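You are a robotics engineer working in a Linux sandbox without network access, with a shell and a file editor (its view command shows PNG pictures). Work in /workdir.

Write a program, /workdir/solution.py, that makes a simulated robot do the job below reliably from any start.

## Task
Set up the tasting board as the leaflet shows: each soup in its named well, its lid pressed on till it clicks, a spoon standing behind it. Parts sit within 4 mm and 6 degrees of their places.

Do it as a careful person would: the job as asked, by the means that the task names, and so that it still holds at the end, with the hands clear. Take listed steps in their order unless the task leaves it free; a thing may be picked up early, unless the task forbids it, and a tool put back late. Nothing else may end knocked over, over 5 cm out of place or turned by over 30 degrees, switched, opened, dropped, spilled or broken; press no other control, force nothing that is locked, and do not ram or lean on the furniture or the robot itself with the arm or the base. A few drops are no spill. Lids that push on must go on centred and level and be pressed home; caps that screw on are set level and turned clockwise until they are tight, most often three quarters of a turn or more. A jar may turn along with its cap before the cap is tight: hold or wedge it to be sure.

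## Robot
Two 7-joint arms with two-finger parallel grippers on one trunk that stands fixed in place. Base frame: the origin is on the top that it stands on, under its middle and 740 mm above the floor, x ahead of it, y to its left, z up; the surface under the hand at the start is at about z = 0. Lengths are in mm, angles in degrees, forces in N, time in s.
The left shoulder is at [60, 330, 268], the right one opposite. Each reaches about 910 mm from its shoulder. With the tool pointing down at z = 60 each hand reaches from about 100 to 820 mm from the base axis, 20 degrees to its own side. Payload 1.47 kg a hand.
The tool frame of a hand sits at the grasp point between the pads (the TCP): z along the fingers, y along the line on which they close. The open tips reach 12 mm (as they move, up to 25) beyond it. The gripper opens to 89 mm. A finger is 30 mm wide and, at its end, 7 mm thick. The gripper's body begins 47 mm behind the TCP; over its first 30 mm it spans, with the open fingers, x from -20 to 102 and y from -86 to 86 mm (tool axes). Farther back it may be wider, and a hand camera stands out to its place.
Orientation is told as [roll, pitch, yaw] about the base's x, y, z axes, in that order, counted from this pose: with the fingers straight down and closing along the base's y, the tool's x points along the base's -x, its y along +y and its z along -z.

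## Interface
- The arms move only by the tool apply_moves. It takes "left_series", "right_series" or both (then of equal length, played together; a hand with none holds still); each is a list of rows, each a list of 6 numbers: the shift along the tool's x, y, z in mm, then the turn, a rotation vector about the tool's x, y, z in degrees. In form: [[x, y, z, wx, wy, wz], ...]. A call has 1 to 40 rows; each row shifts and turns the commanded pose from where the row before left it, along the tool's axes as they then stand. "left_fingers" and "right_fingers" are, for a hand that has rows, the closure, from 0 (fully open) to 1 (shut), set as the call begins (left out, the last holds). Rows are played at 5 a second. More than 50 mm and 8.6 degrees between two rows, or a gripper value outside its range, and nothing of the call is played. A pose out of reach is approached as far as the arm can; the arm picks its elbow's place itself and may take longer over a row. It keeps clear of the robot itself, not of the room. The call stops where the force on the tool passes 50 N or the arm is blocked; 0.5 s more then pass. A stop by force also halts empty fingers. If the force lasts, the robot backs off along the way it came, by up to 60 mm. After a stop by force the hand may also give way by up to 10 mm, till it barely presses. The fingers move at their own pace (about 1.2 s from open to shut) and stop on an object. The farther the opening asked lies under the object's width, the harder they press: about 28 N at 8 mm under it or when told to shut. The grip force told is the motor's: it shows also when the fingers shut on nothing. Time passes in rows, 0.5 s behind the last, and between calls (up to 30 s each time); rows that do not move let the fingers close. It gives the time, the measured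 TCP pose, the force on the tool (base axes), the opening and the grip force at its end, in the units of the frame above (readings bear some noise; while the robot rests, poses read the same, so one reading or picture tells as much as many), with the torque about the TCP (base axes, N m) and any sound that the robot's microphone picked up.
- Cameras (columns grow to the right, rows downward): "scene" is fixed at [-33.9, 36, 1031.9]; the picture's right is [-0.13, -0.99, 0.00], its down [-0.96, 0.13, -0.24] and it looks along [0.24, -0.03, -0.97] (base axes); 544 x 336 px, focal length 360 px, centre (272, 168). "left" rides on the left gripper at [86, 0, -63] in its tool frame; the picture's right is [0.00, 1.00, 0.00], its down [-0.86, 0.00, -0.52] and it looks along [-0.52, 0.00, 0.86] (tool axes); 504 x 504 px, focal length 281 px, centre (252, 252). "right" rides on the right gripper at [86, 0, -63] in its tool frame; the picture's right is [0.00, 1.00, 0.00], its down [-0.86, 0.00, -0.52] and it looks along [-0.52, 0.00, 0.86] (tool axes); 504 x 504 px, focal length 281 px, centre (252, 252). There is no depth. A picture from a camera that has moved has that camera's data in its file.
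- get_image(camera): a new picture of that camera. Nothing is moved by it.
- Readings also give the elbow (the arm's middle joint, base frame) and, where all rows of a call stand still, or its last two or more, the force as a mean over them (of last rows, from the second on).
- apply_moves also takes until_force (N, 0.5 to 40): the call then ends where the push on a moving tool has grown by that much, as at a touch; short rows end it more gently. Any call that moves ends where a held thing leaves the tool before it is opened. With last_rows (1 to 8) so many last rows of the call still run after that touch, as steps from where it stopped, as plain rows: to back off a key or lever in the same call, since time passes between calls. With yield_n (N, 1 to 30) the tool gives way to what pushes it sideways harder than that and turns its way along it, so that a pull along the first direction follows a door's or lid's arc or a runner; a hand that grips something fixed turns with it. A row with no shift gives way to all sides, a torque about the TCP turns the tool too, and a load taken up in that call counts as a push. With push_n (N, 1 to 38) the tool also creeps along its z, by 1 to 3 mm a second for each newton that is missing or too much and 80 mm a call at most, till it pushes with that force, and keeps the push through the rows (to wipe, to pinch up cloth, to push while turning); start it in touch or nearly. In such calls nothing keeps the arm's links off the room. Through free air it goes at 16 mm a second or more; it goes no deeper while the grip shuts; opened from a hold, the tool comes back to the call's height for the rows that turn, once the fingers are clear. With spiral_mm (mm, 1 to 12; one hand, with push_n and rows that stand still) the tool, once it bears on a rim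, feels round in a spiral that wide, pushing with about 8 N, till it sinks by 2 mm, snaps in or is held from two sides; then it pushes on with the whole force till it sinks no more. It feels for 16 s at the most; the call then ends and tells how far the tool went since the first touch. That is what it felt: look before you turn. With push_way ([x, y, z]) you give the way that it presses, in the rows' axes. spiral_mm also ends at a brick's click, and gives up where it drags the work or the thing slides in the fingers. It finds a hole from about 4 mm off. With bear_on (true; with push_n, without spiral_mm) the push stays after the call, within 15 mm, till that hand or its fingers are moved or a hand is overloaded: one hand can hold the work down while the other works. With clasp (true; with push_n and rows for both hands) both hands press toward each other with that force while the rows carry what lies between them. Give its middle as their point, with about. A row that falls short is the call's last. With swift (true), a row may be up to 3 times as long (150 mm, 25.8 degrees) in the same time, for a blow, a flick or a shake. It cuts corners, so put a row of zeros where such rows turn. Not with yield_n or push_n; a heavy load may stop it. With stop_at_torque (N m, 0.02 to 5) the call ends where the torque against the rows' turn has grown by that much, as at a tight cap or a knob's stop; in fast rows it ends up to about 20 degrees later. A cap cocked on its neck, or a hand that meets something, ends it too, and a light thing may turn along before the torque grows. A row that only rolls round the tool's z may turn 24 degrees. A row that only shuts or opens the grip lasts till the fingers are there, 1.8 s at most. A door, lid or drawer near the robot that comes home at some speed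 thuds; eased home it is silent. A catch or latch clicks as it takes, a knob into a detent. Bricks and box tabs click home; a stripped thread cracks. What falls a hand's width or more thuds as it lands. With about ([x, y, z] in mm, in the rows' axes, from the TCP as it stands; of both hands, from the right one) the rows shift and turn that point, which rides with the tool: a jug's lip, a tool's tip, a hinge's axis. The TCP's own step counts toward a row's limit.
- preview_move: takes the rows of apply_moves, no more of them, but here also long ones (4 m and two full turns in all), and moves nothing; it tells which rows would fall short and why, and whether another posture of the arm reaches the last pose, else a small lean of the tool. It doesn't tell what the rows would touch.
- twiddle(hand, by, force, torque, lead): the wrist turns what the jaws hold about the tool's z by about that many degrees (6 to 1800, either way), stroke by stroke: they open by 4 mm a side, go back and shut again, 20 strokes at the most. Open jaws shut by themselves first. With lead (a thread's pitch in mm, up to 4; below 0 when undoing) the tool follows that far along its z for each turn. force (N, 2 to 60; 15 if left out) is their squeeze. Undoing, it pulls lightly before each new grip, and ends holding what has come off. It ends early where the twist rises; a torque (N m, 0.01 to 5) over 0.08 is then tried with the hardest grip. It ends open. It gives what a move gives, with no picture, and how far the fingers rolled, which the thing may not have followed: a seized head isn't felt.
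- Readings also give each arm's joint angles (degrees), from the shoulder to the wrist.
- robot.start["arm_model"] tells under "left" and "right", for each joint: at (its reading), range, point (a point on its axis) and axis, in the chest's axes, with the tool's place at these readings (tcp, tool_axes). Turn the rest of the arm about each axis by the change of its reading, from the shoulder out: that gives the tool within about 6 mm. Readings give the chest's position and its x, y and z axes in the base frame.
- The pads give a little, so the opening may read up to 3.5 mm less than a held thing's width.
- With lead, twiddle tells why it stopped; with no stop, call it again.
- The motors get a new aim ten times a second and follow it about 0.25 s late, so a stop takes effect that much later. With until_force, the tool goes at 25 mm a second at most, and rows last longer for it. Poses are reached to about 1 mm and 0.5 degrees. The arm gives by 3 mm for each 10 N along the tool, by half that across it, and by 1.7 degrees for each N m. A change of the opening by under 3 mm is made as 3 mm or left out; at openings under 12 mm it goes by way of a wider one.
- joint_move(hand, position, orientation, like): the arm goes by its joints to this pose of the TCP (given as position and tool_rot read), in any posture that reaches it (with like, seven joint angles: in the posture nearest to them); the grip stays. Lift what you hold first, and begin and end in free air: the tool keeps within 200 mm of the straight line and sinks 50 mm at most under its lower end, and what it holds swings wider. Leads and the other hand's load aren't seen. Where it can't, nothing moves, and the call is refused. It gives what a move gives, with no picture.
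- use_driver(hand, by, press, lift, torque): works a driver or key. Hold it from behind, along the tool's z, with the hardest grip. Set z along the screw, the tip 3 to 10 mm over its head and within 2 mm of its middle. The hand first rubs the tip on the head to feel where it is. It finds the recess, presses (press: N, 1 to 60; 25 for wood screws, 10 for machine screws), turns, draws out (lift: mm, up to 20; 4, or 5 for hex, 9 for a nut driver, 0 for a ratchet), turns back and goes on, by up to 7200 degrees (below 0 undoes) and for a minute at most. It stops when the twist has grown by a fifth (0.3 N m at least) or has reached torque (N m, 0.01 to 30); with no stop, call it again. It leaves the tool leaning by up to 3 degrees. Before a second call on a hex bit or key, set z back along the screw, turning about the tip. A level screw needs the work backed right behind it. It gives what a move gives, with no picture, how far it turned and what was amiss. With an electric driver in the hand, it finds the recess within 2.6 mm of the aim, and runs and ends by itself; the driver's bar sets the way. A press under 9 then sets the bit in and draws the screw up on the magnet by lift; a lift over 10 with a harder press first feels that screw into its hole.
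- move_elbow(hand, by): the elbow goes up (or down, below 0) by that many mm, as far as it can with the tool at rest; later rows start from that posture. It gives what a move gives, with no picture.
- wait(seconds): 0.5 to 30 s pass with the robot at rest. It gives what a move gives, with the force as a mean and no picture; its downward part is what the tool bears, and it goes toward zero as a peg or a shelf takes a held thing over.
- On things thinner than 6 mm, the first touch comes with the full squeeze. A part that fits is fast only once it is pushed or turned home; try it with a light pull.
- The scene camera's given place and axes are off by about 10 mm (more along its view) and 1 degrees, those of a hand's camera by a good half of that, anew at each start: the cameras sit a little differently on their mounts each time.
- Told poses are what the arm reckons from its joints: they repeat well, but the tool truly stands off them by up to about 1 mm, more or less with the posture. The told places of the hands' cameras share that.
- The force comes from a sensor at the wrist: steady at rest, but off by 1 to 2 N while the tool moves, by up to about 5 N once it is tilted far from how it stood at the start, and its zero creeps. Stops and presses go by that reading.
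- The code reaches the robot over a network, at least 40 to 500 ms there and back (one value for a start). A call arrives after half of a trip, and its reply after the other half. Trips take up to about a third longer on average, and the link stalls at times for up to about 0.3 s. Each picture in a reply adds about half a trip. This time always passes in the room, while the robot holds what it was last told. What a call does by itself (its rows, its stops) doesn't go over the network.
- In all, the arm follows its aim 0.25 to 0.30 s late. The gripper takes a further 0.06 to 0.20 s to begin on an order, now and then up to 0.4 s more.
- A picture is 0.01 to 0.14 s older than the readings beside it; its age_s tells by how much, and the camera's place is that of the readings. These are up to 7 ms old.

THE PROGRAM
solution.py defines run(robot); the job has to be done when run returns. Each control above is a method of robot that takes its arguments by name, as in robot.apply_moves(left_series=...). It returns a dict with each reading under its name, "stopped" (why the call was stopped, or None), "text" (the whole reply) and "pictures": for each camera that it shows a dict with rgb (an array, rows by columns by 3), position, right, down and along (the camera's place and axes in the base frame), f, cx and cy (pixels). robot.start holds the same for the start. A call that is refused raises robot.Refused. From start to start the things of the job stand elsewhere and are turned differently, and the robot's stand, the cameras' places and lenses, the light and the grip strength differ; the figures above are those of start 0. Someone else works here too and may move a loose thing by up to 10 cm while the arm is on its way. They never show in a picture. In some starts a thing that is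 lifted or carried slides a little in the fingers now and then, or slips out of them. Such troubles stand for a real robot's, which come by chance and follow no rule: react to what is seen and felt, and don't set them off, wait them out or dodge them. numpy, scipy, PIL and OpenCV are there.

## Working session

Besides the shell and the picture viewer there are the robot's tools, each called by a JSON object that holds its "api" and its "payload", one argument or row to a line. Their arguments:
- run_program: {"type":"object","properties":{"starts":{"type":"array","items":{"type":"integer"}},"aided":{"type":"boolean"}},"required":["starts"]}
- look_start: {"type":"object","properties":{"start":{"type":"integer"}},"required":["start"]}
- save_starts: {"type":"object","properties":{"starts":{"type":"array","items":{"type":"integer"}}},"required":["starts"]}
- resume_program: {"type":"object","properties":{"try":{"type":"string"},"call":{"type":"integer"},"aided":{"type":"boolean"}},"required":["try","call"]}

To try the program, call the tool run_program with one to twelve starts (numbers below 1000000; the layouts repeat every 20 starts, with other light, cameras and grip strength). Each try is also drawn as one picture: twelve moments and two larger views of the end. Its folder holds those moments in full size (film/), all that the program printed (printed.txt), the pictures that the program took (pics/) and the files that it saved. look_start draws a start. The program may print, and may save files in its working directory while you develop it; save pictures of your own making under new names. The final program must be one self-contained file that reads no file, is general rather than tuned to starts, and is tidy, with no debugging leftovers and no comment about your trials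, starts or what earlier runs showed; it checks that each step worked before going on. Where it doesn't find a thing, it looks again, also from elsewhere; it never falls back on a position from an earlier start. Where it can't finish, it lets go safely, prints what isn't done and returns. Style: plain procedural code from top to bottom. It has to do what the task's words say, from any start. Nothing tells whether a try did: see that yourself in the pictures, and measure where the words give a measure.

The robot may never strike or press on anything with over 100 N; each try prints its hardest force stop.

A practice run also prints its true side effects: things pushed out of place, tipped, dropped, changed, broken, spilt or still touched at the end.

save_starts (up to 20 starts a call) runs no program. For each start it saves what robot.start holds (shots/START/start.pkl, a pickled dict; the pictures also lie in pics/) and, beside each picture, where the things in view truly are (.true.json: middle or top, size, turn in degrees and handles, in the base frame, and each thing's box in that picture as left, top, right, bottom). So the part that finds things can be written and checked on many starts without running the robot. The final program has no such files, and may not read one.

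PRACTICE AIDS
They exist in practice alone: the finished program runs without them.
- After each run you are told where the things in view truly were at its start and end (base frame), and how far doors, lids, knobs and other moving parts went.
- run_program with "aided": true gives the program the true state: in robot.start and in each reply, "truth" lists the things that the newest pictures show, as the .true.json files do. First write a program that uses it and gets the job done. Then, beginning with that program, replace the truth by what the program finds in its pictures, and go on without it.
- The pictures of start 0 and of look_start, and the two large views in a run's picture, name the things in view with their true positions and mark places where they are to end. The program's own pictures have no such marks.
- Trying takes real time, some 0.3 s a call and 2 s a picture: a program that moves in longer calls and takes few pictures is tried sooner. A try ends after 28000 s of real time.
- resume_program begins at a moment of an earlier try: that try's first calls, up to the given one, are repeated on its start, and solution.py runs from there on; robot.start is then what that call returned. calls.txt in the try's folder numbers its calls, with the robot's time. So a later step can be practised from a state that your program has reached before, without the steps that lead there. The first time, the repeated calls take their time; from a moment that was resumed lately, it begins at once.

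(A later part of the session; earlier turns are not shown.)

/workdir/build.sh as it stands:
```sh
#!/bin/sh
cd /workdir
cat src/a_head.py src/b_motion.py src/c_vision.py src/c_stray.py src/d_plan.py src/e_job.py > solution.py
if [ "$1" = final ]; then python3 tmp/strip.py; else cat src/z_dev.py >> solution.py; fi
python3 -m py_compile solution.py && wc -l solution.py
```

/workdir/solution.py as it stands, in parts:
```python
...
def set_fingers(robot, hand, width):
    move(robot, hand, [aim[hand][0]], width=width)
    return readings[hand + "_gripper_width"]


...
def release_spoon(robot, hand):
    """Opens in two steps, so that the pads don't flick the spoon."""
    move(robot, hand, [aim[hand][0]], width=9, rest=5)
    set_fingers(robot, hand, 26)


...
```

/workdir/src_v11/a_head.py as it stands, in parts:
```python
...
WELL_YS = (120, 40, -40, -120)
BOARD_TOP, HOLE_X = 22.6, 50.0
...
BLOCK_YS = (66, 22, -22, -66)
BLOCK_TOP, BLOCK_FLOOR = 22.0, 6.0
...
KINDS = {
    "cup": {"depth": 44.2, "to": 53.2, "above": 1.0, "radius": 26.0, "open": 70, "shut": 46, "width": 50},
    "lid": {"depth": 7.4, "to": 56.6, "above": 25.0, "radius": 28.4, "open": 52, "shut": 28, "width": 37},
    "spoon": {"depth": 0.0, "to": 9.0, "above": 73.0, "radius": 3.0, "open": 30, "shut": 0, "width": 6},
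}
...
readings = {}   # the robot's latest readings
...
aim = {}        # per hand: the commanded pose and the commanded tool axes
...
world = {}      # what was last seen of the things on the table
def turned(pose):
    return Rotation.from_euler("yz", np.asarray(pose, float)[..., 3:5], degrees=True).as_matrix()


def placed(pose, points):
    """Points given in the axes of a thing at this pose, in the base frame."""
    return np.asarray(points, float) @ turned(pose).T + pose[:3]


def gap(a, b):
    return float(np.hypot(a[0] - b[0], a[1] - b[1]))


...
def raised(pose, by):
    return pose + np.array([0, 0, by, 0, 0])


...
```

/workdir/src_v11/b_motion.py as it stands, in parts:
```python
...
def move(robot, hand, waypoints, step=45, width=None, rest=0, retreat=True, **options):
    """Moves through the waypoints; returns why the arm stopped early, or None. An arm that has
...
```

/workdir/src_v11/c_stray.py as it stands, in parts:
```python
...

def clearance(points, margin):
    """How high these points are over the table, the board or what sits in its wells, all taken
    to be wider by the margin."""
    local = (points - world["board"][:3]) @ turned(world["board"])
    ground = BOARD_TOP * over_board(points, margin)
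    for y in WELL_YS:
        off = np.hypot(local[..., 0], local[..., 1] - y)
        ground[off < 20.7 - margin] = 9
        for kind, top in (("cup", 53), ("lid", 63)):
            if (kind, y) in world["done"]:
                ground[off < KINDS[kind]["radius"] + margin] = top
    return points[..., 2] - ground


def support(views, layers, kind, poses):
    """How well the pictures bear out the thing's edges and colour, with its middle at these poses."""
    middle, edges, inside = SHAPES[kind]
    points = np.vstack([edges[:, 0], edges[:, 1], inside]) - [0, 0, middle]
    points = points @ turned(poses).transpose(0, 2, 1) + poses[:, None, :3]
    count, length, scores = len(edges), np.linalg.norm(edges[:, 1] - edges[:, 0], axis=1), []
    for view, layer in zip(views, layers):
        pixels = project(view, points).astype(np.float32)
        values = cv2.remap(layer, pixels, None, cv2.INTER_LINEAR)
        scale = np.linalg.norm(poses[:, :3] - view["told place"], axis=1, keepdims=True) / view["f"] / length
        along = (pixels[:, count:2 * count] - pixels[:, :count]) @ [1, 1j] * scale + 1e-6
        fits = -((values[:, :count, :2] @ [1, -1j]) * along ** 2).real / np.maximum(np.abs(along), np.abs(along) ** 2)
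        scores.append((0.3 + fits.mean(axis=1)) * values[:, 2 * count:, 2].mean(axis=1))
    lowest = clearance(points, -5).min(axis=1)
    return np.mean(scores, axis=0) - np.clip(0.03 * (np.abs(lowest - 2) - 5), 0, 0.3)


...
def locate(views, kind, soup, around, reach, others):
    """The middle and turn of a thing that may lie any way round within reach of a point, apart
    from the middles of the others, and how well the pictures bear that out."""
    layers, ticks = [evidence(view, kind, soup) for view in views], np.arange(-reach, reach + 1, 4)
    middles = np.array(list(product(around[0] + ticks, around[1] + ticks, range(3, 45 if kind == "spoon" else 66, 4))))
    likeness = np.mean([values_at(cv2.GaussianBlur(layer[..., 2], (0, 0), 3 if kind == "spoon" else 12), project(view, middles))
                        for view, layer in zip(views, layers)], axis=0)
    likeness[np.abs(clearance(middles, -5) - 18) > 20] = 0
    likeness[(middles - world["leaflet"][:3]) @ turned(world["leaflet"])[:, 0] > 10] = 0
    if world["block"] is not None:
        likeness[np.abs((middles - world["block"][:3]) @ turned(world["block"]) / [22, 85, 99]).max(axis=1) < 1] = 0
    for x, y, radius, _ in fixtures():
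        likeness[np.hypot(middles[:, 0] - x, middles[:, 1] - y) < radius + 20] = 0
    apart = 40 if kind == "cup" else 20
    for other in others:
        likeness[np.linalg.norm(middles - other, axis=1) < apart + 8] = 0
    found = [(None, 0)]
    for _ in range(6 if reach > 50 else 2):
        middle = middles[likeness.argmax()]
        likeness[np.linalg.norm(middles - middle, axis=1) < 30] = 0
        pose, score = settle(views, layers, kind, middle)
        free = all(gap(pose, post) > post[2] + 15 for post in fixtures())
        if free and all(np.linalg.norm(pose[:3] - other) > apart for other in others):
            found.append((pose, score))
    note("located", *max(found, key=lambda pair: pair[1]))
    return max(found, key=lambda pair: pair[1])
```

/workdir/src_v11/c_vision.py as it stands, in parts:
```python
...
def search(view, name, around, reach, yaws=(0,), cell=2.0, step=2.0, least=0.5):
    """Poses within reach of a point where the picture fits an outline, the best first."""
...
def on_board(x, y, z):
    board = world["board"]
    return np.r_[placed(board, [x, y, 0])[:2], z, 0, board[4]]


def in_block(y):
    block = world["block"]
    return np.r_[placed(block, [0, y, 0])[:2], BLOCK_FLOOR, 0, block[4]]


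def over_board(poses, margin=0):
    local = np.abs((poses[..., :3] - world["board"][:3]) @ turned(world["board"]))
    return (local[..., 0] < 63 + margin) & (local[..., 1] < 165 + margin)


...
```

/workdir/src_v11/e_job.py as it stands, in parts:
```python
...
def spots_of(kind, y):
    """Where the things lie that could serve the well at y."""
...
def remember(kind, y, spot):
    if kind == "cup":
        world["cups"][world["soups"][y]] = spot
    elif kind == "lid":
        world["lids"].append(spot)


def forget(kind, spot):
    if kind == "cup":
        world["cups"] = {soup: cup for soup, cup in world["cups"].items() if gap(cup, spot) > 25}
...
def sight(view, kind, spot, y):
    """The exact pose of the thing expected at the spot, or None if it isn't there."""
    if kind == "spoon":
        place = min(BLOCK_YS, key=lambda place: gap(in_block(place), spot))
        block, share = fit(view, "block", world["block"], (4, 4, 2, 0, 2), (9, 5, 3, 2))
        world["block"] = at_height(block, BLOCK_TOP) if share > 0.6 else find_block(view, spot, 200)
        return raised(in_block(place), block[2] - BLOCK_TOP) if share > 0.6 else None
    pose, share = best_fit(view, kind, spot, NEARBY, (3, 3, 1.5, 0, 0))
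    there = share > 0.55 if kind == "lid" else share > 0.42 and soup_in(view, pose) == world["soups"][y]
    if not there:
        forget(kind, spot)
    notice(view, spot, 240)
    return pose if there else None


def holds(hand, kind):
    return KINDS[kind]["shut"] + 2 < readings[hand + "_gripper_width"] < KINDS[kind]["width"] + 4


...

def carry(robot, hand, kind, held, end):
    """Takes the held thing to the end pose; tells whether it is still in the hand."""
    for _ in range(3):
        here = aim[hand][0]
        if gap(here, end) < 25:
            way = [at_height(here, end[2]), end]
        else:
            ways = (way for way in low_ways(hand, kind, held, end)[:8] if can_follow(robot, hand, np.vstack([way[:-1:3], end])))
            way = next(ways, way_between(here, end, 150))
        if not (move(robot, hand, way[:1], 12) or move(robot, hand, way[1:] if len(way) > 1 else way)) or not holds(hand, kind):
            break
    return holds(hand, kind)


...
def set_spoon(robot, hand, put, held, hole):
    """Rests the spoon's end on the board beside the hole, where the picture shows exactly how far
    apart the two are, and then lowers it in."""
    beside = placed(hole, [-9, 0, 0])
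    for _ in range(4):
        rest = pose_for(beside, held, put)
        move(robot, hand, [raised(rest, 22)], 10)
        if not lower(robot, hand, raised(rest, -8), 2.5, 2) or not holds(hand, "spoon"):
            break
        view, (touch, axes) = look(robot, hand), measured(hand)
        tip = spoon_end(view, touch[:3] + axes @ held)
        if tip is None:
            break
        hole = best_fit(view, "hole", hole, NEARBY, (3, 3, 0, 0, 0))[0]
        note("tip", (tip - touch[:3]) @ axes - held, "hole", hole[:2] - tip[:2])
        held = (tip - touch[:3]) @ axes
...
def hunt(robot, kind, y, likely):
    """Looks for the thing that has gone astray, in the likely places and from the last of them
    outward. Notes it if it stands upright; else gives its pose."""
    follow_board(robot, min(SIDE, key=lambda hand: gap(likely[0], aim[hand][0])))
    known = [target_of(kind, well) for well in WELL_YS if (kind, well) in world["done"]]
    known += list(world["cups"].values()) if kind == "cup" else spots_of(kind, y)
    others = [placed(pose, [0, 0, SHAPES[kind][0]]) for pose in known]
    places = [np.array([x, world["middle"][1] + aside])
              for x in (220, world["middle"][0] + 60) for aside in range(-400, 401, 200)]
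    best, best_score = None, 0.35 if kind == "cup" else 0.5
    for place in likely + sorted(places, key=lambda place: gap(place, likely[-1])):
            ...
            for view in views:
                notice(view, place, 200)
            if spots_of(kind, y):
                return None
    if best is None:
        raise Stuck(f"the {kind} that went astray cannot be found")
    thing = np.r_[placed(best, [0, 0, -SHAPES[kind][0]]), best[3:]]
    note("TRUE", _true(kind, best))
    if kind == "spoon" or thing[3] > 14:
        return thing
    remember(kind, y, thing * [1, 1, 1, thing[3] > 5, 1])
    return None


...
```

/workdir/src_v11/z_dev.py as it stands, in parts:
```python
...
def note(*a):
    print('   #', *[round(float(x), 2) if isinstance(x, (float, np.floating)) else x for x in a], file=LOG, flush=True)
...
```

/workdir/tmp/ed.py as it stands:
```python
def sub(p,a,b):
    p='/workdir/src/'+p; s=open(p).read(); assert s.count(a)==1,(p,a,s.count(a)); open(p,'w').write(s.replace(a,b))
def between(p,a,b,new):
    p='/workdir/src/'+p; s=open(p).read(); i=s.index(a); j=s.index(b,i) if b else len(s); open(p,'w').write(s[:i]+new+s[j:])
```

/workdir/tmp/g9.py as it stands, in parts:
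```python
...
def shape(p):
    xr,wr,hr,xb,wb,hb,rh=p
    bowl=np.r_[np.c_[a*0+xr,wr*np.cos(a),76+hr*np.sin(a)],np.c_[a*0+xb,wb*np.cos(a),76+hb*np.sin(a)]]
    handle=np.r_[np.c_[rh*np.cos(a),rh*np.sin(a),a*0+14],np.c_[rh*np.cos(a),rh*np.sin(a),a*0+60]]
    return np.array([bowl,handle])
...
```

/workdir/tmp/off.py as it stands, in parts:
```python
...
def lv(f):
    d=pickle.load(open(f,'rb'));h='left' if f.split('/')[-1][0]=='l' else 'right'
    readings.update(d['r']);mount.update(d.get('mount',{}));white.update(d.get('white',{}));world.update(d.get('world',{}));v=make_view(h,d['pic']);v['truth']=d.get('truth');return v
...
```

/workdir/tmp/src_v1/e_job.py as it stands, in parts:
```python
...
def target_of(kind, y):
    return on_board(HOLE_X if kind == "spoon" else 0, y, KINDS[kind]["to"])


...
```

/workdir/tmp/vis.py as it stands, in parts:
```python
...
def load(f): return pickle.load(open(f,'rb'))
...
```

```bash
cd /workdir && cat > tmp/sl.py <<'E'
import glob,re
rows=[]
for f in sorted(glob.glob('runs/*/log.txt')):
    if int(f[5:8])<20: continue
    L=open(f).read().split('\n')
    for i,l in enumerate(L):
        if l.startswith('== deliver') and 'spoon' in l:
            prev=[x for x in L[max(0,i-40):i] if x.startswith('== ')]
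            src=prev[-1].split()[1] if prev else '?'
            w0=[float(re.search(r' w ([\d.-]+)',x)[1]) for x in L[max(0,i-12):i] if ' w ' in x]
            ws=[];tip=None;out=''
            for x in L[i+1:i+40]:
                if ' w ' in x and 'fingers' not in x: ws.append(float(re.search(r' w ([\d.-]+)',x)[1]))
                if '# tip' in x: tip=x.split('tip')[1].split('hole')[0].strip();break
                if x.startswith('== ') and 'set_spoon' not in x: out=x;break
            if w0 and ws: rows.append((f[5:-8],src,w0[-1],ws,tip,out))
print(len(rows))
import collections
print(collections.Counter((r[1],round(r[2]*2)/2) for r in rows))
for r in rows:
    t=[float(v) for v in r[4].strip('[]').split()] if r[4] else None
    if max(abs(w-r[2]) for w in r[3])>0.25 or (t and max(map(abs,t))>4): print(r[0],r[1],r[2],r[3][:7],r[4],r[5][:30])
E
python3 tmp/sl.py
```

```text
444
Counter({('fetch', 6.0): 357, ('fetch', 5.5): 45, ('lift_fallen', 6.0): 42})
026_start15 fetch 6.0 [6.0, 6.0, 30.0] None == hunt spoon 120Traceback (most recent call last):
  File "/workdir/tmp/sl.py", line 21, in <module>
    t=[float(v) for v in r[4].strip('[]').split()] if r[4] else None
       ~~~~~^^^
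ValueError: could not convert string to float: '3.8]'
```

```bash
cd /workdir && sed -i "s/t=\[float(v) for v in r\[4\].strip('\[\]').split()\] if r\[4\] else None/t=[float(v) for v in re.findall(r'-?[\\\\d.]+',r[4])[:3]] if r[4] else None/" tmp/sl.py && python3 tmp/sl.py | cut -c1-170
```

```text
444
Counter({('fetch', 6.0): 357, ('fetch', 5.5): 45, ('lift_fallen', 6.0): 42})
026_start15 fetch 6.0 [6.0, 6.0, 30.0] None == hunt spoon 120
026_start15 fetch 6.0 [6.0, 6.0, 30.0] None == hunt spoon 40
026_start15 fetch 6.0 [6.0, 6.0, 30.0] None == hunt spoon -40
026_start15 lift_fallen 6.0 [6.0, 6.0, 6.0, 6.0] [-2.3  0.2  4.2] 0.9 
026_start15 fetch 6.0 [6.0, 6.0, 30.0] None == hunt spoon -120
027_start15 fetch 6.0 [6.0, 6.0, 3.9, 3.9] [-1.8  1.  11. ] 0.9 
027_start15 fetch 6.0 [6.0, 6.0, 30.0] None == hunt spoon 40
027_start15 fetch 6.0 [6.0, 6.0, 30.0] None == hunt spoon -40
027_start15 fetch 6.0 [6.0, 6.0, 3.9, 3.6] [ 0.9  0.3 10.5] 1.0 
030_start7 fetch 6.0 [5.6, 4.0, 4.4, 4.4] [-0.   5.1 13.4] 0.8 
035_start10 fetch 6.0 [6.0, 6.0, 29.9] None == hunt spoon 120
035_start10 fetch 6.0 [6.0, 6.0, 29.9] None == hunt spoon 40
035_start10 fetch 6.0 [6.0, 6.0, 29.9] None == hunt spoon -40
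035_start10 fetch 5.7 [5.7, 5.7, 29.9] None == hunt spoon -120
036_start2 fetch 6.0 [6.0, 5.5, 5.5, 5.5] [-0.1 -0.8  4. ] 1.0 
036_start7 fetch 6.0 [6.0, 4.8, 5.6, 4.8] [1.  0.  7.7] 0.0 
040_start32 fetch 5.9 [5.9, 5.9, 5.9, 5.5, 5.5] [-0.1 -1.2 -0. ] 1.0 
040_start36 fetch 6.0 [6.0, 5.6, 5.6, 5.6] [ 0.4 -0.8  3.2] 1.0 
041_start35 fetch 6.1 [6.1, 5.7, 5.7, 5.7, 5.7] [ 0.6 -0.6  1. ] 1.0 
042_start42 fetch 5.7 [5.7, 0.0, 30.0] None == hunt spoon 40
042_start43 fetch 6.1 [3.4, 3.4, 3.4, 3.4] [-1.2  0.5 19.7] 1.0 
042_start44 fetch 6.0 [6.0, 5.5, 5.5, 5.5, 5.5] [-0.7 -0.5  1.3] 1.0 
043_start48 lift_fallen 6.1 [6.1, 6.1, 6.1, 6.1] [-5.3 -0.4 13.6] 0.85 
043_start53 fetch 6.0 [5.5, 5.5, 5.5, 5.5, 5.5] [-0.3  1.   2.4] 1.0 
049_start55 fetch 6.1 [6.1, 0.0, 29.9] None == hunt spoon 40
049_start55 fetch 6.1 [6.1, 3.5, 3.5, 3.5] [ 0.8 -0.2 23.3] 0.0 
049_start55 lift_fallen 6.1 [6.1, 6.1, 6.1, 6.1] [-3.6  1.2 12.9] 0.9 
049_start56 fetch 5.6 [3.6, 3.6, 3.6, 3.6] [-1.  -1.  18.6] 1.0 
049_start63 fetch 6.0 [6.0, 0.0, 30.0] None == hunt spoon -40
050_start64 fetch 5.7 [5.7, 0.0, 30.0] None == hunt spoon -120
050_start65 fetch 6.1 [3.6, 3.6, 3.6, 3.6] [-9.7 -0.2 23.8] 
050_start67 fetch 5.8 [5.8, 5.8, 5.8, 5.8, 6.1] [ 0.  -0.4  0.2] 
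050_start68 fetch 6.0 [6.0, 5.6, 5.6, 5.6, 5.6] [ 0.8 -0.2  1.6] 
051_start74 fetch 5.9 [5.9, 5.6, 5.6, 5.6, 5.6] [-0.2 -1.6  2.1] 
051_start88 fetch 6.1 [6.1, 5.8, 5.8, 5.8, 5.8] [-0.   1.1  1.7] 
054_start86 fetch 6.1 [5.5, 5.5, 5.5, 5.5, 6.1] [-0.2  0.2  0.8] 
054_start89 fetch 6.0 [6.0, 5.7, 5.7, 5.7, 5.7] [-0.7 -0.4  2.6] 
054_start90 fetch 5.7 [3.4, 3.4, 3.4, 3.4] [ 2.3  6.3 23.5] 
060_start124 lift_fallen 6.0 [6.0, 6.0, 6.0, 6.0] [1.  0.3 5.6] 
```

```bash
cd /workdir && python3 - <<'E'
import sys; sys.path.insert(0,'tmp')
from ed import *
sub('e_job.py','''def carry(robot, hand, kind, held, end):
    """Takes the held thing to the end pose; tells whether it is still in the hand."""
    for _ in range(3):
        here = aim[hand][0]
''','''def sag(hand, kind):
    """The extra room that a spoon needs when it has slid down till the pads hold the thin rim of its bowl."""
    return 22.0 * (kind == "spoon" and readings[hand + "_gripper_width"] < 5)


def carry(robot, hand, kind, held, end):
    """Takes the held thing to the end pose; tells whether it is still in the hand."""
    for _ in range(4):
        here, room = aim[hand][0], sag(hand, kind)
''')
sub('e_job.py','''        if not (move(robot, hand, way[:1], 12) or move(robot, hand, way[1:] if len(way) > 1 else way)) or not holds(hand, kind):
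            break
''','''        way = raised(np.array(way), room)
        again = move(robot, hand, way[:1], 12) or sag(hand, kind) > room or move(robot, hand, way[1:] if len(way) > 1 else way)
        if not again or not holds(hand, kind):
            break
''')
sub('e_job.py','''        move(robot, hand, [raised(rest, 22)], 10)
''','''        move(robot, hand, [raised(rest, 22 + sag(hand, "spoon"))], 10)
''')
sub('e_job.py','''    elif kind == "lid":
        world["lids"].append(spot)

''','''    elif kind == "lid":
        world["lids"].append(spot)
    else:
        world["spoons"].append(nearest_in_block(spot))

''')
sub('e_job.py','''        place = min(BLOCK_YS, key=lambda place: gap(in_block(place), spot))
''','''        place = nearest_in_block(spot)
''')
sub('e_job.py','''    if kind == "spoon" or thing[3] > 14:
        return thing
''','''    if thing[3] > 14 or kind == "spoon" and not over_block(thing):
        return thing
''')
sub('e_job.py','''outward. Notes it if it stands upright; else gives its pose."""''','''outward. Notes it if it stands ready to be fetched; else gives its pose."""''')
sub('c_vision.py','''def over_board(poses, margin=0):
    local = np.abs((poses[..., :3] - world["board"][:3]) @ turned(world["board"]))
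    return (local[..., 0] < 63 + margin) & (local[..., 1] < 165 + margin)
''','''def nearest_in_block(spot):
    return min(BLOCK_YS, key=lambda y: gap(in_block(y), spot))


def over_board(poses, margin=0):
    local = np.abs((poses[..., :3] - world["board"][:3]) @ turned(world["board"]))
    return (local[..., 0] < 63 + margin) & (local[..., 1] < 165 + margin)


def over_block(poses, margin=0):
    if world["block"] is None:
        return np.zeros(poses.shape[:-1], bool)
    local = np.abs((poses[..., :3] - world["block"][:3]) @ turned(world["block"]))
    return (local[..., 0] < 22 + margin) & (local[..., 1] < 85 + margin)
''')
between('c_stray.py','def clearance(','def support(','''def clearance(points, margin):
    """How high these points are over the table, the block, the board or what sits in its wells,
    all taken to be wider by the margin."""
    ground = np.maximum(BOARD_TOP * over_board(points, margin), BLOCK_TOP * over_block(points, margin))
    discs = [(on_board(x, y, 9), radius - margin) for x, radius in ((0, 20.7), (HOLE_X, 3.6)) for y in WELL_YS]
    discs += [(in_block(y), 3.6 - margin) for y in BLOCK_YS if world["block"] is not None]
    discs += [(on_board(0, y, top), KINDS[kind]["radius"] + margin)
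              for kind, top in (("cup", 53), ("lid", 63)) for y in WELL_YS if (kind, y) in world["done"]]
    for (x, y, z, _, _), radius in discs:
        ground[np.hypot(points[..., 0] - x, points[..., 1] - y) < radius] = z
    return points[..., 2] - ground


''')
sub('c_stray.py','''    if world["block"] is not None:
        likeness[np.abs((middles - world["block"][:3]) @ turned(world["block"]) / [22, 85, 99]).max(axis=1) < 1] = 0
''','''    likeness[over_block(middles) & (kind != "spoon")] = 0
''')
E
cat > tmp/bl.py <<'E'
import sys; sys.path.insert(0,'/workdir/tmp')
exec(open('/workdir/tmp/off.py').read())
import re
groups=[]
for run in sorted(glob.glob('/workdir/runs/0[456]*')):
    fs=sorted(glob.glob(run+'/[lr][0-9]*.pkl'),key=lambda f:int(re.search(r'[lr](\d+)\.pkl',f)[1]))
    try: L=open(run+'/log.txt').read().split('\n')
    except Exception: continue
    cur=[];tag=None
    for l in L:
        if l.startswith('== '): tag=l;cur=[]
        m=re.match(r'(\d+) ([lr]) PIC',l)
        if m and tag and tag.startswith('== hunt spoon'): cur.append(f"{run}/{m[2]}{int(m[1]):03d}.pkl")
        if '# BOARD' in l: cur=[]
        if '# located' in l:
            if len(cur)>1: groups.append((cur,l))
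            cur=[]
print(len(groups))
import os
n=0
for fs,l in groups:
    if not all(map(os.path.exists,fs)): continue
    vs=[lv(f) for f in fs]
    if world['block'] is None: continue
    p=np.mean([v['told place'] for v in vs],axis=0)
    if gap(p,world['block'])>130: continue
    known=[target_of('spoon',w) for w in WELL_YS if ('spoon',w) in world['done']]+spots_of('spoon',0)
    others=[placed(k,[0,0,45]) for k in known]
    t0=time.time()
    pose,score=locate(vs,'spoon',None,world['block'],90,others)
    T=[t for v in vs for t in v['truth'] or [] if t['name']=='tasting spoon']
    d=min([np.linalg.norm(np.array(t['centre'])-pose[:3]) for t in T] or [-1]) if pose is not None else None
    print(fs[0][14:],len(vs),world['spoons'],pose,round(score,2),'onblock',pose is not None and bool(over_block(pose)),'d',d and round(d),round(time.time()-t0,1),flush=True)
    n+=1
    if n>45: break
E
timeout 550 python3 tmp/bl.py
```

```text
337
054_start90/r393.pkl 4 [] [ 403.92 -372.76    2.03   89.88  -19.77] 1.0 onblock False d 2 5.1
054_start90/r401.pkl 4 [] [ 404.04 -372.67    2.76   90.49  -19.49] 0.99 onblock False d 2 5.1
060_start124/r560.pkl 4 [22, -22, -66] [ 510.02 -306.8    36.52   26.19 -159.47] 0.2 onblock True d 23 5.2
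060_start124/r664.pkl 4 [-22, -66] [ 473.11 -168.6    46.28    2.74    8.6 ] 0.4 onblock False d 2 5.2
060_start124/r672.pkl 4 [-22, -66] [ 483.04 -170.85   42.61   18.46  149.5 ] 0.23 onblock False d 10 5.2
060_start124/r886.pkl 4 [-66] [ 429.52 -250.67   44.79    1.39 -174.8 ] 0.59 onblock False d 2 5.2
060_start124/r894.pkl 4 [-66] [ 429.9  -250.55   45.49    1.18 -175.5 ] 0.66 onblock False d 2 5.3
060_start124/r919.pkl 4 [-66] [ 450.77 -270.7    16.81   69.61  -22.26] 0.97 onblock False d 1 5.6
060_start124/r927.pkl 4 [-66] [ 450.97 -270.53   16.98   70.22  -22.17] 0.94 onblock False d 1 5.4
060_start124/r1248.pkl 4 [] None 0 onblock False d None 5.4
060_start124/r1256.pkl 4 [] None 0 onblock False d None 5.4
060_start124/r1264.pkl 4 [] None 0 onblock False d None 5.5
061_start125/r352.pkl 4 [-22, -66] [ 489.2  -345.91    5.31   79.09  -50.8 ] 0.2 onblock False d 68 5.4
061_start125/r423.pkl 4 [-66] [ 376.1  -253.08   46.31    1.13 -171.93] 0.62 onblock False d 1 5.3
061_start125/r431.pkl 4 [-66] [ 376.25 -253.06   45.29    1.99 -174.44] 0.7 onblock False d 1 5.3
061_start125/r454.pkl 4 [-66] [ 320.88 -252.28    3.53   88.48 -168.19] 0.99 onblock False d 2 5.4
061_start125/r462.pkl 4 [-66] [ 320.66 -252.25    3.57   88.42 -168.49] 0.99 onblock False d 2 5.4
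061_start125/r580.pkl 4 [-66] [ 479.98 -349.56   33.05   82.37  -28.1 ] 0.22 onblock False d 46 5.3
061_start125/r588.pkl 4 [-66] [ 477.49 -348.37   41.5    66.68  -28.43] 0.26 onblock False d 41 5.2
061_start125/r650.pkl 4 [-66] [ 313.37 -257.99    2.6    95.63  -37.22] 0.47 onblock False d 5 5.2
061_start125/r658.pkl 4 [-66] [ 310.64 -255.22    1.21   87.99  -47.75] 0.48 onblock False d 3 5.4
061_start125/r779.pkl 4 [-66] [ 479.7  -349.81   31.85   80.35  -28.99] 0.23 onblock False d 47 5.4
061_start125/r787.pkl 4 [-66] [ 476.98 -348.42   41.47   66.22  -28.8 ] 0.26 onblock False d 40 5.2
061_start125/r851.pkl 4 [-66] [ 331.99 -275.03    3.48   91.32  -43.77] 0.33 onblock False d 31 5.3
061_start125/r859.pkl 4 [-66] [ 329.2  -271.65    6.89   80.87  -41.79] 0.31 onblock False d 26 5.4
061_start125/r978.pkl 4 [-66] [ 479.88 -349.26   31.46   81.27  -27.88] 0.22 onblock False d 47 5.5
061_start125/r986.pkl 4 [-66] [ 334.4  -315.07   42.77  172.11 -141.07] 0.26 onblock False d 50 5.3
061_start125/r1020.pkl 4 [] [ 426.63 -361.53   46.64    0.98 -172.04] 0.61 onblock False d 1 5.2
061_start125/r1028.pkl 4 [] [ 426.73 -361.88   46.14    0.62 -164.37] 0.37 onblock False d 0 5.3
061_start125/r1083.pkl 4 [] [ 426.34 -357.92   44.45    1.16    5.96] 0.32 onblock False d 4 5.3
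061_start125/r1119.pkl 4 [] [ 427.05 -361.67   46.9     1.34 -175.07] 0.62 onblock False d 1 5.3
061_start125/r1127.pkl 4 [] [ 427.02 -361.6    46.2     1.36 -176.18] 0.71 onblock False d 0 5.1
061_start125/r1146.pkl 4 [] [ 482.19 -348.46    3.52   91.04   21.35] 1.02 onblock False d 3 5.3
061_start125/r1154.pkl 4 [] [ 482.04 -348.46    3.89   91.13   21.25] 0.99 onblock False d 3 5.4
061_start126/l238.pkl 4 [22, -22, -66] [ 555.15 -281.29   26.16   90.59  -48.11] 0.22 onblock False d 40 5.4
061_start126/r264.pkl 4 [22, -22, -66] [ 550.87 -214.64   21.67   90.34   56.5 ] 0.28 onblock False d 39 5.3
061_start126/r352.pkl 4 [-22, -66] [ 480.75 -178.26   46.19    1.51  178.88] 0.62 onblock False d 2 5.3
061_start126/r360.pkl 4 [-22, -66] [ 480.62 -178.18   45.93    0.78 -178.96] 0.71 onblock False d 3 5.4
061_start126/r383.pkl 4 [-22, -66] [ 418.98 -174.62    2.49   92.64 -168.32] 1.02 onblock False d 2 5.3
061_start126/r391.pkl 4 [-22, -66] [ 418.94 -174.88    1.78   91.83 -168.14] 1.02 onblock False d 2 5.5
061_start126/r586.pkl 4 [] [ 455.99 -304.9    44.51    1.81 -177.62] 0.66 onblock False d 2 5.2
061_start126/r594.pkl 4 [] [ 455.53 -304.52   46.35    0.88 -179.72] 0.74 onblock False d 2 5.3
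061_start126/r613.pkl 4 [] [ 454.09 -304.3    44.68    1.4  -178.32] 0.65 onblock False d 2 5.3
061_start126/r621.pkl 4 [] [ 454.53 -304.76   45.27    1.15  179.62] 0.71 onblock False d 2 5.3
061_start126/r640.pkl 4 [] [ 420.12 -313.12   40.5   160.55  -87.16] 0.34 onblock False d 48 5.1
061_start126/r788.pkl 4 [] [ 569.77 -236.64   61.15   39.91   19.85] 0.01 onblock False d 237 5.4
```

```bash
cd /workdir && cat > tmp/drill2.py <<'E'

# ---- practice drill: spoons held by the rim of the bowl, or let go of over the block
PATIENCE = 6000
_fetch, _deliver, USED = fetch, deliver, set()
def fetch(robot, kind, y):
    if kind != 'spoon' or y not in (120, -120) or y in USED:
        return _fetch(robot, kind, y)
    USED.add(y)
    up = 35 if y == 120 else 26
    hand, put, held = _fetch(robot, kind, y)
    if put is not None:
        release_spoon(robot, hand)
        move(robot, hand, [raised(aim[hand][0], up)], 8, rest=2)
        note('DRILL', aim[hand][0], set_fingers(robot, hand, 0))
    return hand, put, held
def deliver(robot, hand, kind, y, put, held):
    if kind != 'spoon' or y in USED:
        return _deliver(robot, hand, kind, y, put, held)
    USED.add(y)
    move(robot, hand, [raised(aim[hand][0], 10 if y == 40 else 30)], 8)
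    if y != 40:
        move(robot, hand, [aim[hand][0] + np.r_[turned(world['block'])[:, 1] * 12, 0, 0]], 8)
    note('DRILL', aim[hand][0])
    move(robot, hand, [aim[hand][0]], 4, width=30, rest=3)
    return False
E
./build.sh && cat tmp/drill2.py >> solution.py && python3 -m py_compile solution.py
```

```text
1655 solution.py
```

{"api": "run_program", "payload": {
  "starts": [140,101],
  "aided": true
}}

```text
start 140: the program ran to its end; ended at 982 s after 567 calls; force stops 0; side effects: none; picture: runs/069_start140/film.png
truly, at the start (base frame, mm): tomato soup sample middle [446.0, 288.0, 23.0], turned 51.0 degrees; split pea soup sample middle [230.0, 331.0, 23.0], turned 7.0 degrees; black bean soup sample middle [147.0, 239.0, 23.0], turned 91.0 degrees; tasting spoon middle [403.0, -268.0, 52.0], turned -96.0 degrees; tasting spoon middle [398.0, -312.0, 52.0], turned -96.0 degrees; tasting spoon middle [394.0, -356.0, 52.0], turned -96.0 degrees; tasting spoon middle [389.0, -399.0, 52.0], turned -96.0 degrees; dome lid middle [164.0, -241.0, 9.0], turned 83.0 degrees; dome lid middle [213.0, -355.0, 9.0], turned 88.0 degrees; dome lid middle [263.0, -228.0, 9.0], turned 61.0 degrees; dome lid middle [299.0, -376.0, 9.0], turned 91.0 degrees; leaflet middle [553.0, 10.0, 133.0], turned -96.0 degrees; tasting board middle [319.0, -8.0, 12.0], turned -90.0 degrees; spoon block middle [396.0, -334.0, 11.0], turned -96.0 degrees; spoon carton middle [633.0, -308.0, 58.0], turned -88.0 degrees; spoon carton middle [627.0, -368.0, 58.0], turned -91.0 degrees
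truly, at the end (base frame, mm): tomato soup sample middle [318.0, 113.0, 32.0], turned -55.0 degrees; split pea soup sample middle [319.0, 33.0, 32.0], turned -54.0 degrees; corn soup sample middle [319.0, -48.0, 32.0], turned 156.0 degrees; black bean soup sample middle [318.0, -128.0, 32.0], turned 72.0 degrees; tasting spoon middle [369.0, 112.0, 55.0], turned -91.0 degrees; tasting spoon middle [368.0, 32.0, 55.0], turned -88.0 degrees; tasting spoon middle [369.0, -48.0, 55.0], turned -90.0 degrees; tasting spoon middle [369.0, -127.0, 55.0], turned -90.0 degrees; dome lid middle [319.0, -128.0, 58.0], turned 101.0 degrees; dome lid middle [319.0, -48.0, 57.0], turned 134.0 degrees; dome lid middle [318.0, 113.0, 57.0], turned 62.0 degrees; dome lid middle [319.0, 33.0, 57.0], turned 152.0 degrees; tasting board middle [319.0, -7.0, 12.0], turned -90.0 degrees; leaflet middle [553.0, 10.0, 133.0], turned -96.0 degrees; napkin carton middle [627.0, 412.0, 58.0], turned -92.0 degrees; napkin carton middle [627.0, 352.0, 58.0], turned -88.0 degrees
elbow 521 done 12 {}

start 101: the program ran to its end; ended at 2469 s after 1057 calls; force stops 0; side effects: none; picture: runs/069_start101/film.png
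truly, at the start (base frame, mm): tomato soup sample middle [275.0, 66.0, 23.0], turned -79.0 degrees; split pea soup sample middle [253.0, 165.0, 23.0], turned 76.0 degrees; corn soup sample middle [534.0, 266.0, 23.0], turned -172.0 degrees; black bean soup sample middle [389.0, 441.0, 23.0], turned 91.0 degrees; tasting spoon middle [483.0, -247.0, 52.0], turned -89.0 degrees; tasting spoon middle [484.0, -291.0, 52.0], turned -89.0 degrees; tasting spoon middle [485.0, -335.0, 52.0], turned -89.0 degrees; tasting spoon middle [485.0, -379.0, 52.0], turned -89.0 degrees; dome lid middle [191.0, -149.0, 9.0], turned 54.0 degrees; dome lid middle [242.0, -271.0, 9.0], turned 144.0 degrees; dome lid middle [359.0, -233.0, 9.0], turned -65.0 degrees; dome lid middle [387.0, -367.0, 9.0], turned 106.0 degrees; spoon block middle [484.0, -313.0, 11.0], turned -89.0 degrees; tasting board middle [419.0, -8.0, 12.0], turned -90.0 degrees; leaflet middle [637.0, -26.0, 133.0], turned -91.0 degrees; spoon carton middle [733.0, -308.0, 58.0], turned -88.0 degrees
truly, at the end (base frame, mm): tomato soup sample middle [419.0, 113.0, 32.0], turned -34.0 degrees; split pea soup sample middle [419.0, 33.0, 32.0], turned 75.0 degrees; corn soup sample middle [419.0, -47.0, 32.0], turned 42.0 degrees; black bean soup sample middle [419.0, -128.0, 32.0], turned 90.0 degrees; tasting spoon middle [486.0, -242.0, 51.0], turned -91.0 degrees; tasting spoon middle [487.0, -294.0, 51.0], turned -88.0 degrees; tasting spoon middle [469.0, -48.0, 55.0], turned -91.0 degrees; tasting spoon middle [468.0, -128.0, 55.0], turned -90.0 degrees; dome lid middle [419.0, 33.0, 57.0], turned 84.0 degrees; dome lid middle [419.0, -128.0, 57.0], turned 175.0 degrees; dome lid middle [419.0, 113.0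, 57.0], turned -65.0 degrees; dome lid middle [419.0, -47.0, 57.0], turned 153.0 degrees; tasting board middle [419.0, -8.0, 12.0], turned -90.0 degrees; leaflet middle [637.0, -26.0, 133.0], turned -91.0 degrees; spoon block middle [483.0, -313.0, 11.0], turned -89.0 degrees
Not done: the spoon for the tomato well: the spoon that went astray cannot be found
Not done: the spoon for the split pea well: the spoon that went astray cannot be found
elbow 430 done 10 {('spoon', 120): 'the spoon that went astray cannot be found', ('spoon', 40): 'the spoon that went astray cannot be found'}
```

```bash
cd /workdir && for s in 140 101; do echo "---- $s"; awk '/== serve spoon 120/{p=1} p' runs/069_start$s/log.txt | grep -v PREVIEW | grep -E '^==|# (DRILL|located|TRUE|tip|seat|STUCK|fallen|BOARD|sight)' | cut -c1-130 | head -70; done
```

```text
---- 140
== serve spoon 120
== fetch spoon 120
   # sight spoon 120 -> [ 405.2 -267.3    6.     0.    -6.2] cpu 0.01
   # sight spoon 120 -> [ 405.2 -267.4    5.8    0.    -6.1] cpu 0.01
   # DRILL [ 405.1 -268.   113.8    0.   -96.1] 3.6
== deliver right spoon 120
== set_spoon right
   # tip [-0.5 -2.6 34.7] hole [11.9  0.1]
   # seat [  0.3  -0.  -14.1   0.1   0.3]
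== serve spoon 40
== fetch spoon 40
   # sight spoon 40 -> [ 400.5 -311.1    6.4    0.    -6.2] cpu 0.01
   # sight spoon 40 -> [ 400.8 -311.3    5.8    0.    -6.2] cpu 0.02
   # DRILL [ 400.4 -311.5   88.8    0.   -96.2]
== hunt spoon 40
   # BOARD [ 3.   1.9  0.   0.  -0.4] 0.97
   # located [401.2 139.8  15.  101.2  41.4] 0.23
   # located [ 395.  -310.6   52.6    8.1  175. ] 0.44
   # located [ 394.8 -311.    50.7    8.3  175.3] 0.54
   # TRUE [(array([-0.8, -0. ,  1.3]), 7)]
== fetch spoon 40
   # sight spoon 40 -> [ 400.2 -311.     5.9    0.    -6.2] cpu 0.01
   # sight spoon 40 -> [ 400.  -311.1    5.9    0.    -6.3] cpu 0.01
== deliver right spoon 40
== set_spoon right
   # tip [-0.1  0.5  0.2] hole [8.1 0.5]
   # seat [ -0.1   0.  -14.1  -0.    0.6]
== serve spoon -40
== fetch spoon -40
   # sight spoon -40 -> [ 396.1 -355.     6.1    0.    -6.3] cpu 0.02
   # sight spoon -40 -> [ 396.1 -355.2    5.8    0.    -6.3] cpu 0.02
   # DRILL [ 397.9 -343.4  108.8    0.   -96.3]
== hunt spoon -40
   # BOARD [ 1.9  1.7  0.   0.  -0.4] 0.92
   # located [369.1  73.2  38.2 110.5 -91.9] 0.25
   # located [ 341.5 -304.5    2.9   93.4  122.8] 1.01
   # located [ 341.4 -304.6    2.5   92.7  122.3] 1.01
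   # TRUE [(array([-1.4, -0.4,  0.5]), 90)]
== lift_fallen spoon -40
   # fallen grip right [ 335.8 -295.8   25.    60.  -237.7] -32.75
== deliver right spoon -40
== set_spoon right
   # tip [-0.9 -1.5  1.2] hole [ 7.6 -1.9]
   # seat [ -0.4   0.  -14.1  -0.1  -0.2]
== serve spoon -120
== fetch spoon -120
   # sight spoon -120 -> [ 391.6 -398.7    6.6    0.    -6.3] cpu 0.01
   # sight spoon -120 -> [ 391.  -398.9    5.9    0.    -6.3] cpu 0.01
   # DRILL [ 391.3 -400.1  104.9    0.   -96.3] 3.6
== deliver right spoon -120
== set_spoon right
   # tip [-0.5  0.3 26.3] hole [ 8.  -0.4]
   # seat [  0.3  -0.4 -14.    0.   -0.3]
== straighten spoon 120
== straighten spoon 40
== straighten spoon -40
== straighten spoon -120
== straighten spoon 120
== straighten spoon 40
== straighten spoon -40
== straighten spoon -120
---- 101
== serve spoon 120
== fetch spoon 120
   # sight spoon 120 -> [ 481.6 -248.     5.9    0.     1. ] cpu 0.02
   # sight spoon 120 -> [ 481.6 -248.     6.     0.     1. ] cpu 0.02
   # DRILL [ 481.9 -248.3  114.     0.   -89. ] 3.6
== deliver right spoon 120
== hunt spoon 120
   # BOARD [0.5 0.4 0.  0.  0. ] 0.96
   # located [484.9 115.9   9.2  86.4  88.7] 0.03
   # located [ 479.5 -248.1   53.1    2.1  179.5] 0.41
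   # located [ 479.7 -248.    51.2    2.1 -179.7] 0.48
   # located [ 479.3 -247.9   53.2    1.4  177.8] 0.42
   # located [ 479.4 -248.2   52.     1.9 -178.5] 0.49
   # located [ 464.6 -384.4   42.7   28.5   13.3] 0.17
   # located [468.4  83.7  52.3 135.7  95.6] 0.04
   # located None 0
   # located [351.9  44.5  21.   91.2  91.3] 0.19
   # located [439.5 160.1  13.2  77.  173.8] 0.05
   # located [353.8 104.1  19.6  88.9 -94.4] 0.19
   # located [368.4 231.1  24.7 124.2 122.9] 0.01
   # located [ 133.9  347.6   45.1  165.1 -164.4] 0.0
   # STUCK the spoon that went astray cannot be found
== serve spoon 40
== fetch spoon 40
   # sight spoon 40 -> [ 481.6 -292.2    5.6    0.     1.5] cpu 0.02
   # sight spoon 40 -> [ 481.7 -292.1    5.9    0.     1.4] cpu 0.02
   # DRILL [ 482.1 -292.2   88.9    0.   -88.6]
== hunt spoon 40
   # BOARD [-1.  -0.5  0.   0.  -0. ] 0.95
   # located [469.6  72.9  24.3  88.8  86.4] 0.05
   # located [ 479.5 -248.1   52.2    1.4  178. ] 0.44
   # located [ 479.4 -247.8   52.8    1.2  179. ] 0.5
   # located [ 479.7 -248.    53.4    1.3  177.5] 0.41
   # located [ 479.3 -247.8   51.6    1.  -179.3] 0.49
   # located [ 486.6 -296.2   52.     5.2    3.6] 0.42
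   # located [ 487.  -296.2   51.8    4.6    1.2] 0.45
   # located [468.1  83.5  52.3 135.3  95.2] 0.04
   # located None 0
   # located [352.2  -0.5  20.   90.7  92.4] 0.19
   # located [ 406.   160.7   23.3   90.2 -178.9] 0.05
   # located [354.7 109.   20.   90.5  90.4] 0.19
   # located [377.6 223.2  25.3 114.2 148.2] 0.01
   # located [ 130.2  353.    45.1  167.4 -160.3] 0.0
   # STUCK the spoon that went astray cannot be found
== serve spoon -40
== fetch spoon -40
   # sight spoon -40 -> [ 482.8 -336.     6.1    0.     1.5] cpu 0.03
   # sight spoon -40 -> [ 482.7 -336.5    5.9    0.     1.5] cpu 0.02
   # DRILL [ 482.6 -324.7  108.9    0.   -88.5]
== hunt spoon -40
   # BOARD [-1.1 -0.5  0.   0.  -0. ] 0.95
   # located [467.6  72.   22.   93.2  90.3] 0.06
   # located [ 429.8 -278.4   15.9  109.1 -170.9] 0.91
   # located [ 430.6 -278.2   16.   107.9 -170.8] 0.94
   # TRUE [(array([ 1.4,  1.2, -1. ]), 109)]
== lift_fallen spoon -40
   # fallen grip right [ 431.5 -278.1   31.9  -10.  -170.8] -117.86
== put_aside right
== hunt spoon -40
   # BOARD [-1.2 -0.6  0.   0.  -0. ] 0.88
   # located [ 419.4 -452.5    4.    91.8   50. ] 1.02
   # located [ 420.  -452.3    3.2   91.9   49.8] 1.0
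   # TRUE [(array([ 0. ,  0.3, -0.2]), 90)]
== lift_fallen spoon -40
   # fallen grip right [ 418.1 -454.6   25.     0.  -310.2] -91.9
== put_aside right
== hunt spoon -40
   # BOARD [-1.3 -0.7  0.   0.  -0. ] 0.89
   # located [ 433.7 -417.4    4.4   90.8    7.1] 0.99
   # located [ 433.9 -417.7    4.1   90.3    6.9] 0.97
```

```bash
cd /workdir && grep -A8 'DRILL \[ 481.9' runs/069_start101/log.txt | cut -c1-260; cat > tmp/up.py <<'E'
import glob,re,pickle,numpy as np,os
for run in sorted(glob.glob('/workdir/runs/0[3456]*')):
    try: L=open(run+'/log.txt').read().split('\n')
    except Exception: continue
    cur=[];tag=None
    for l in L:
        if l.startswith('== '): tag=l;cur=[]
        m=re.match(r'(\d+) ([lr]) PIC',l)
        if m: cur.append(f"{run}/{m[2]}{int(m[1]):03d}.pkl")
        if '# located [' in l and tag.startswith('== hunt spoon'):
            v=[float(x) for x in re.findall(r'-?\d+\.?\d*',l)]
            if v[3]<14 and v[5]>0.1:
                T=[t for f in cur[-4:] if os.path.exists(f) for t in pickle.load(open(f,'rb'))['truth'] or [] if t['name']=='tasting spoon']
                d=min([np.linalg.norm(np.array(t['centre'])-v[:3]) for t in T] or [-1])
                print(run[14:],v[:4],v[5],round(d))
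E
python3 tmp/up.py | awk '{print $1,$(NF-1),$NF}' | sort -k2 -n | tr '\n' ';'
```

```text
   # DRILL [ 481.9 -248.3  114.     0.   -89. ] 3.6
== deliver right spoon 120
267 r apply  [481.6, -248.3, 140.5] [-0.2, 0.0, -89.4] F [0.4, 0.3, -0.3] w 0.0 q [-26, -1, 37, 133, 1, 48, -80] t 524.0 ['stopped in row 5 (right hand): the held thing left the tool; the commanded pose is now the measured one']
268 r apply {'right_fingers': 0.66} [481.6, -248.2, 140.3] [-0.3, 0.0, -89.4] F [0.5, 0.3, -0.3] w 29.9 q [-26, -1, 37, 133, 1, 48, -80] t 525.8 
269 r apply  [481.5, -247.5, 180.7] [0.0, -0.1, -89.3] F [0.3, 0.3, -0.2] w 29.9 q [-26, -5, 36, 130, 4, 54, -83] t 527.2 
== hunt spoon 120
270 r apply  [477.1, -248.2, 261.1] [0.1, -0.1, -89.3] F [0.5, 0.1, -0.6] w 29.9 q [-25, -12, 33, 122, 7, 68, -85] t 529.2 
271 r joint  [349.5, -413.2, 330.0] [0.2, -0.1, -89.9] F [0.5, 0.4, -0.2] w 29.9 q [-16, -35, 0, 131, 0, 83, -106] t 531.2 
272 l apply {'left_fingers': 0.0} [419.1, -8.1, 220.2] [0.0, -0.1, 11.5] F [0.8, -0.3, -0.6] w 88.9 q [-1, 7, 46, 112, -6, 63, -121] t 534.8 
069_start101 0.4 2;069_start101 0.4 3;069_start101 0.41 2;069_start101 0.41 2;069_start101 0.41 2;069_start101 0.41 2;069_start101 0.42 2;069_start101 0.42 3;069_start101 0.43 3;069_start101 0.44 2;069_start101 0.44 2;069_start101 0.44 2;069_start140 0.44 1;069_start101 0.45 3;069_start101 0.45 3;069_start101 0.48 2;069_start101 0.49 2;069_start101 0.49 2;069_start101 0.5 2;061_start126 0.51 3;069_start140 0.54 2;061_start125 0.56 2;064_start127 0.56 3;064_start127 0.56 4;060_start124 0.57 1;064_start128 0.57 1;060_start124 0.58 1;064_start128 0.58 1;060_start124 0.6 1;064_start127 0.6 4;064_start128 0.6 2;061_start125 0.61 1;064_start128 0.61 1;061_start125 0.62 1;064_start127 0.62 3;064_start128 0.62 1;064_start128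 0.62 1;060_start124 0.63 0;061_start126 0.63 2;061_start126 0.63 2;060_start124 0.64 1;061_start125 0.64 2;061_start126 0.65 3;060_start124 0.67 1;061_start126 0.67 2;061_start126 0.68 2;061_start126 0.7 2;061_start125 0.71 1;061_start125 0.71 2;061_start126 0.73 1;
```

```bash
cd /workdir && python3 - <<'E'
import sys; sys.path.insert(0,'tmp')
from ed import *
sub('c_stray.py','''            found.append((pose, score))
''','''            found.append((pose, score + 0.15 * (kind == "spoon" and pose[3] < 14)))   # a standing spoon shows less of itself
''')
E
awk '/== serve spoon -40/{p=1} p' runs/069_start101/log.txt | grep -v PREVIEW | grep -E '^==|# (DRILL|TRUE|tip|seat|STUCK|fallen)' | cut -c1-110 | sed -n 12,40p
./build.sh && cat tmp/drill2.py >> solution.py && python3 -m py_compile solution.py
```

```text
   # fallen grip right [ 418.1 -454.6   25.     0.  -310.2] -91.9
== put_aside right
== hunt spoon -40
   # TRUE [(array([ 0.1,  1.7, -1.1]), 90)]
== lift_fallen spoon -40
   # fallen grip right [ 412.4 -420.3   29.1   30.  -173.1] 120.29
== put_aside right
== hunt spoon -40
   # TRUE [(array([ 1.1,  0.1, -0.6]), 90)]
== lift_fallen spoon -40
   # fallen grip right [ 330.4 -324.    25.5   60.  -243.8] -29.02
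== deliver right spoon -40
== set_spoon right
   # tip [ 1.7  1.  -0.2] hole [9.8 1.5]
   # seat [  0.   -0.2 -14.    0.    0.3]
== serve spoon -120
== fetch spoon -120
   # DRILL [ 484.4 -380.7  105.7    0.   -88.6] 3.6
== deliver right spoon -120
== set_spoon right
   # tip [-0.6 -2.  27. ] hole [11.   0.3]
   # seat [  0.6  -0.1 -14.1  -0.2  -0. ]
== serve spoon 120
== hunt spoon 120
   # STUCK the spoon that went astray cannot be found
== serve spoon 40
== hunt spoon 40
   # STUCK the spoon that went astray cannot be found
== straighten spoon -40
1655 solution.py
```

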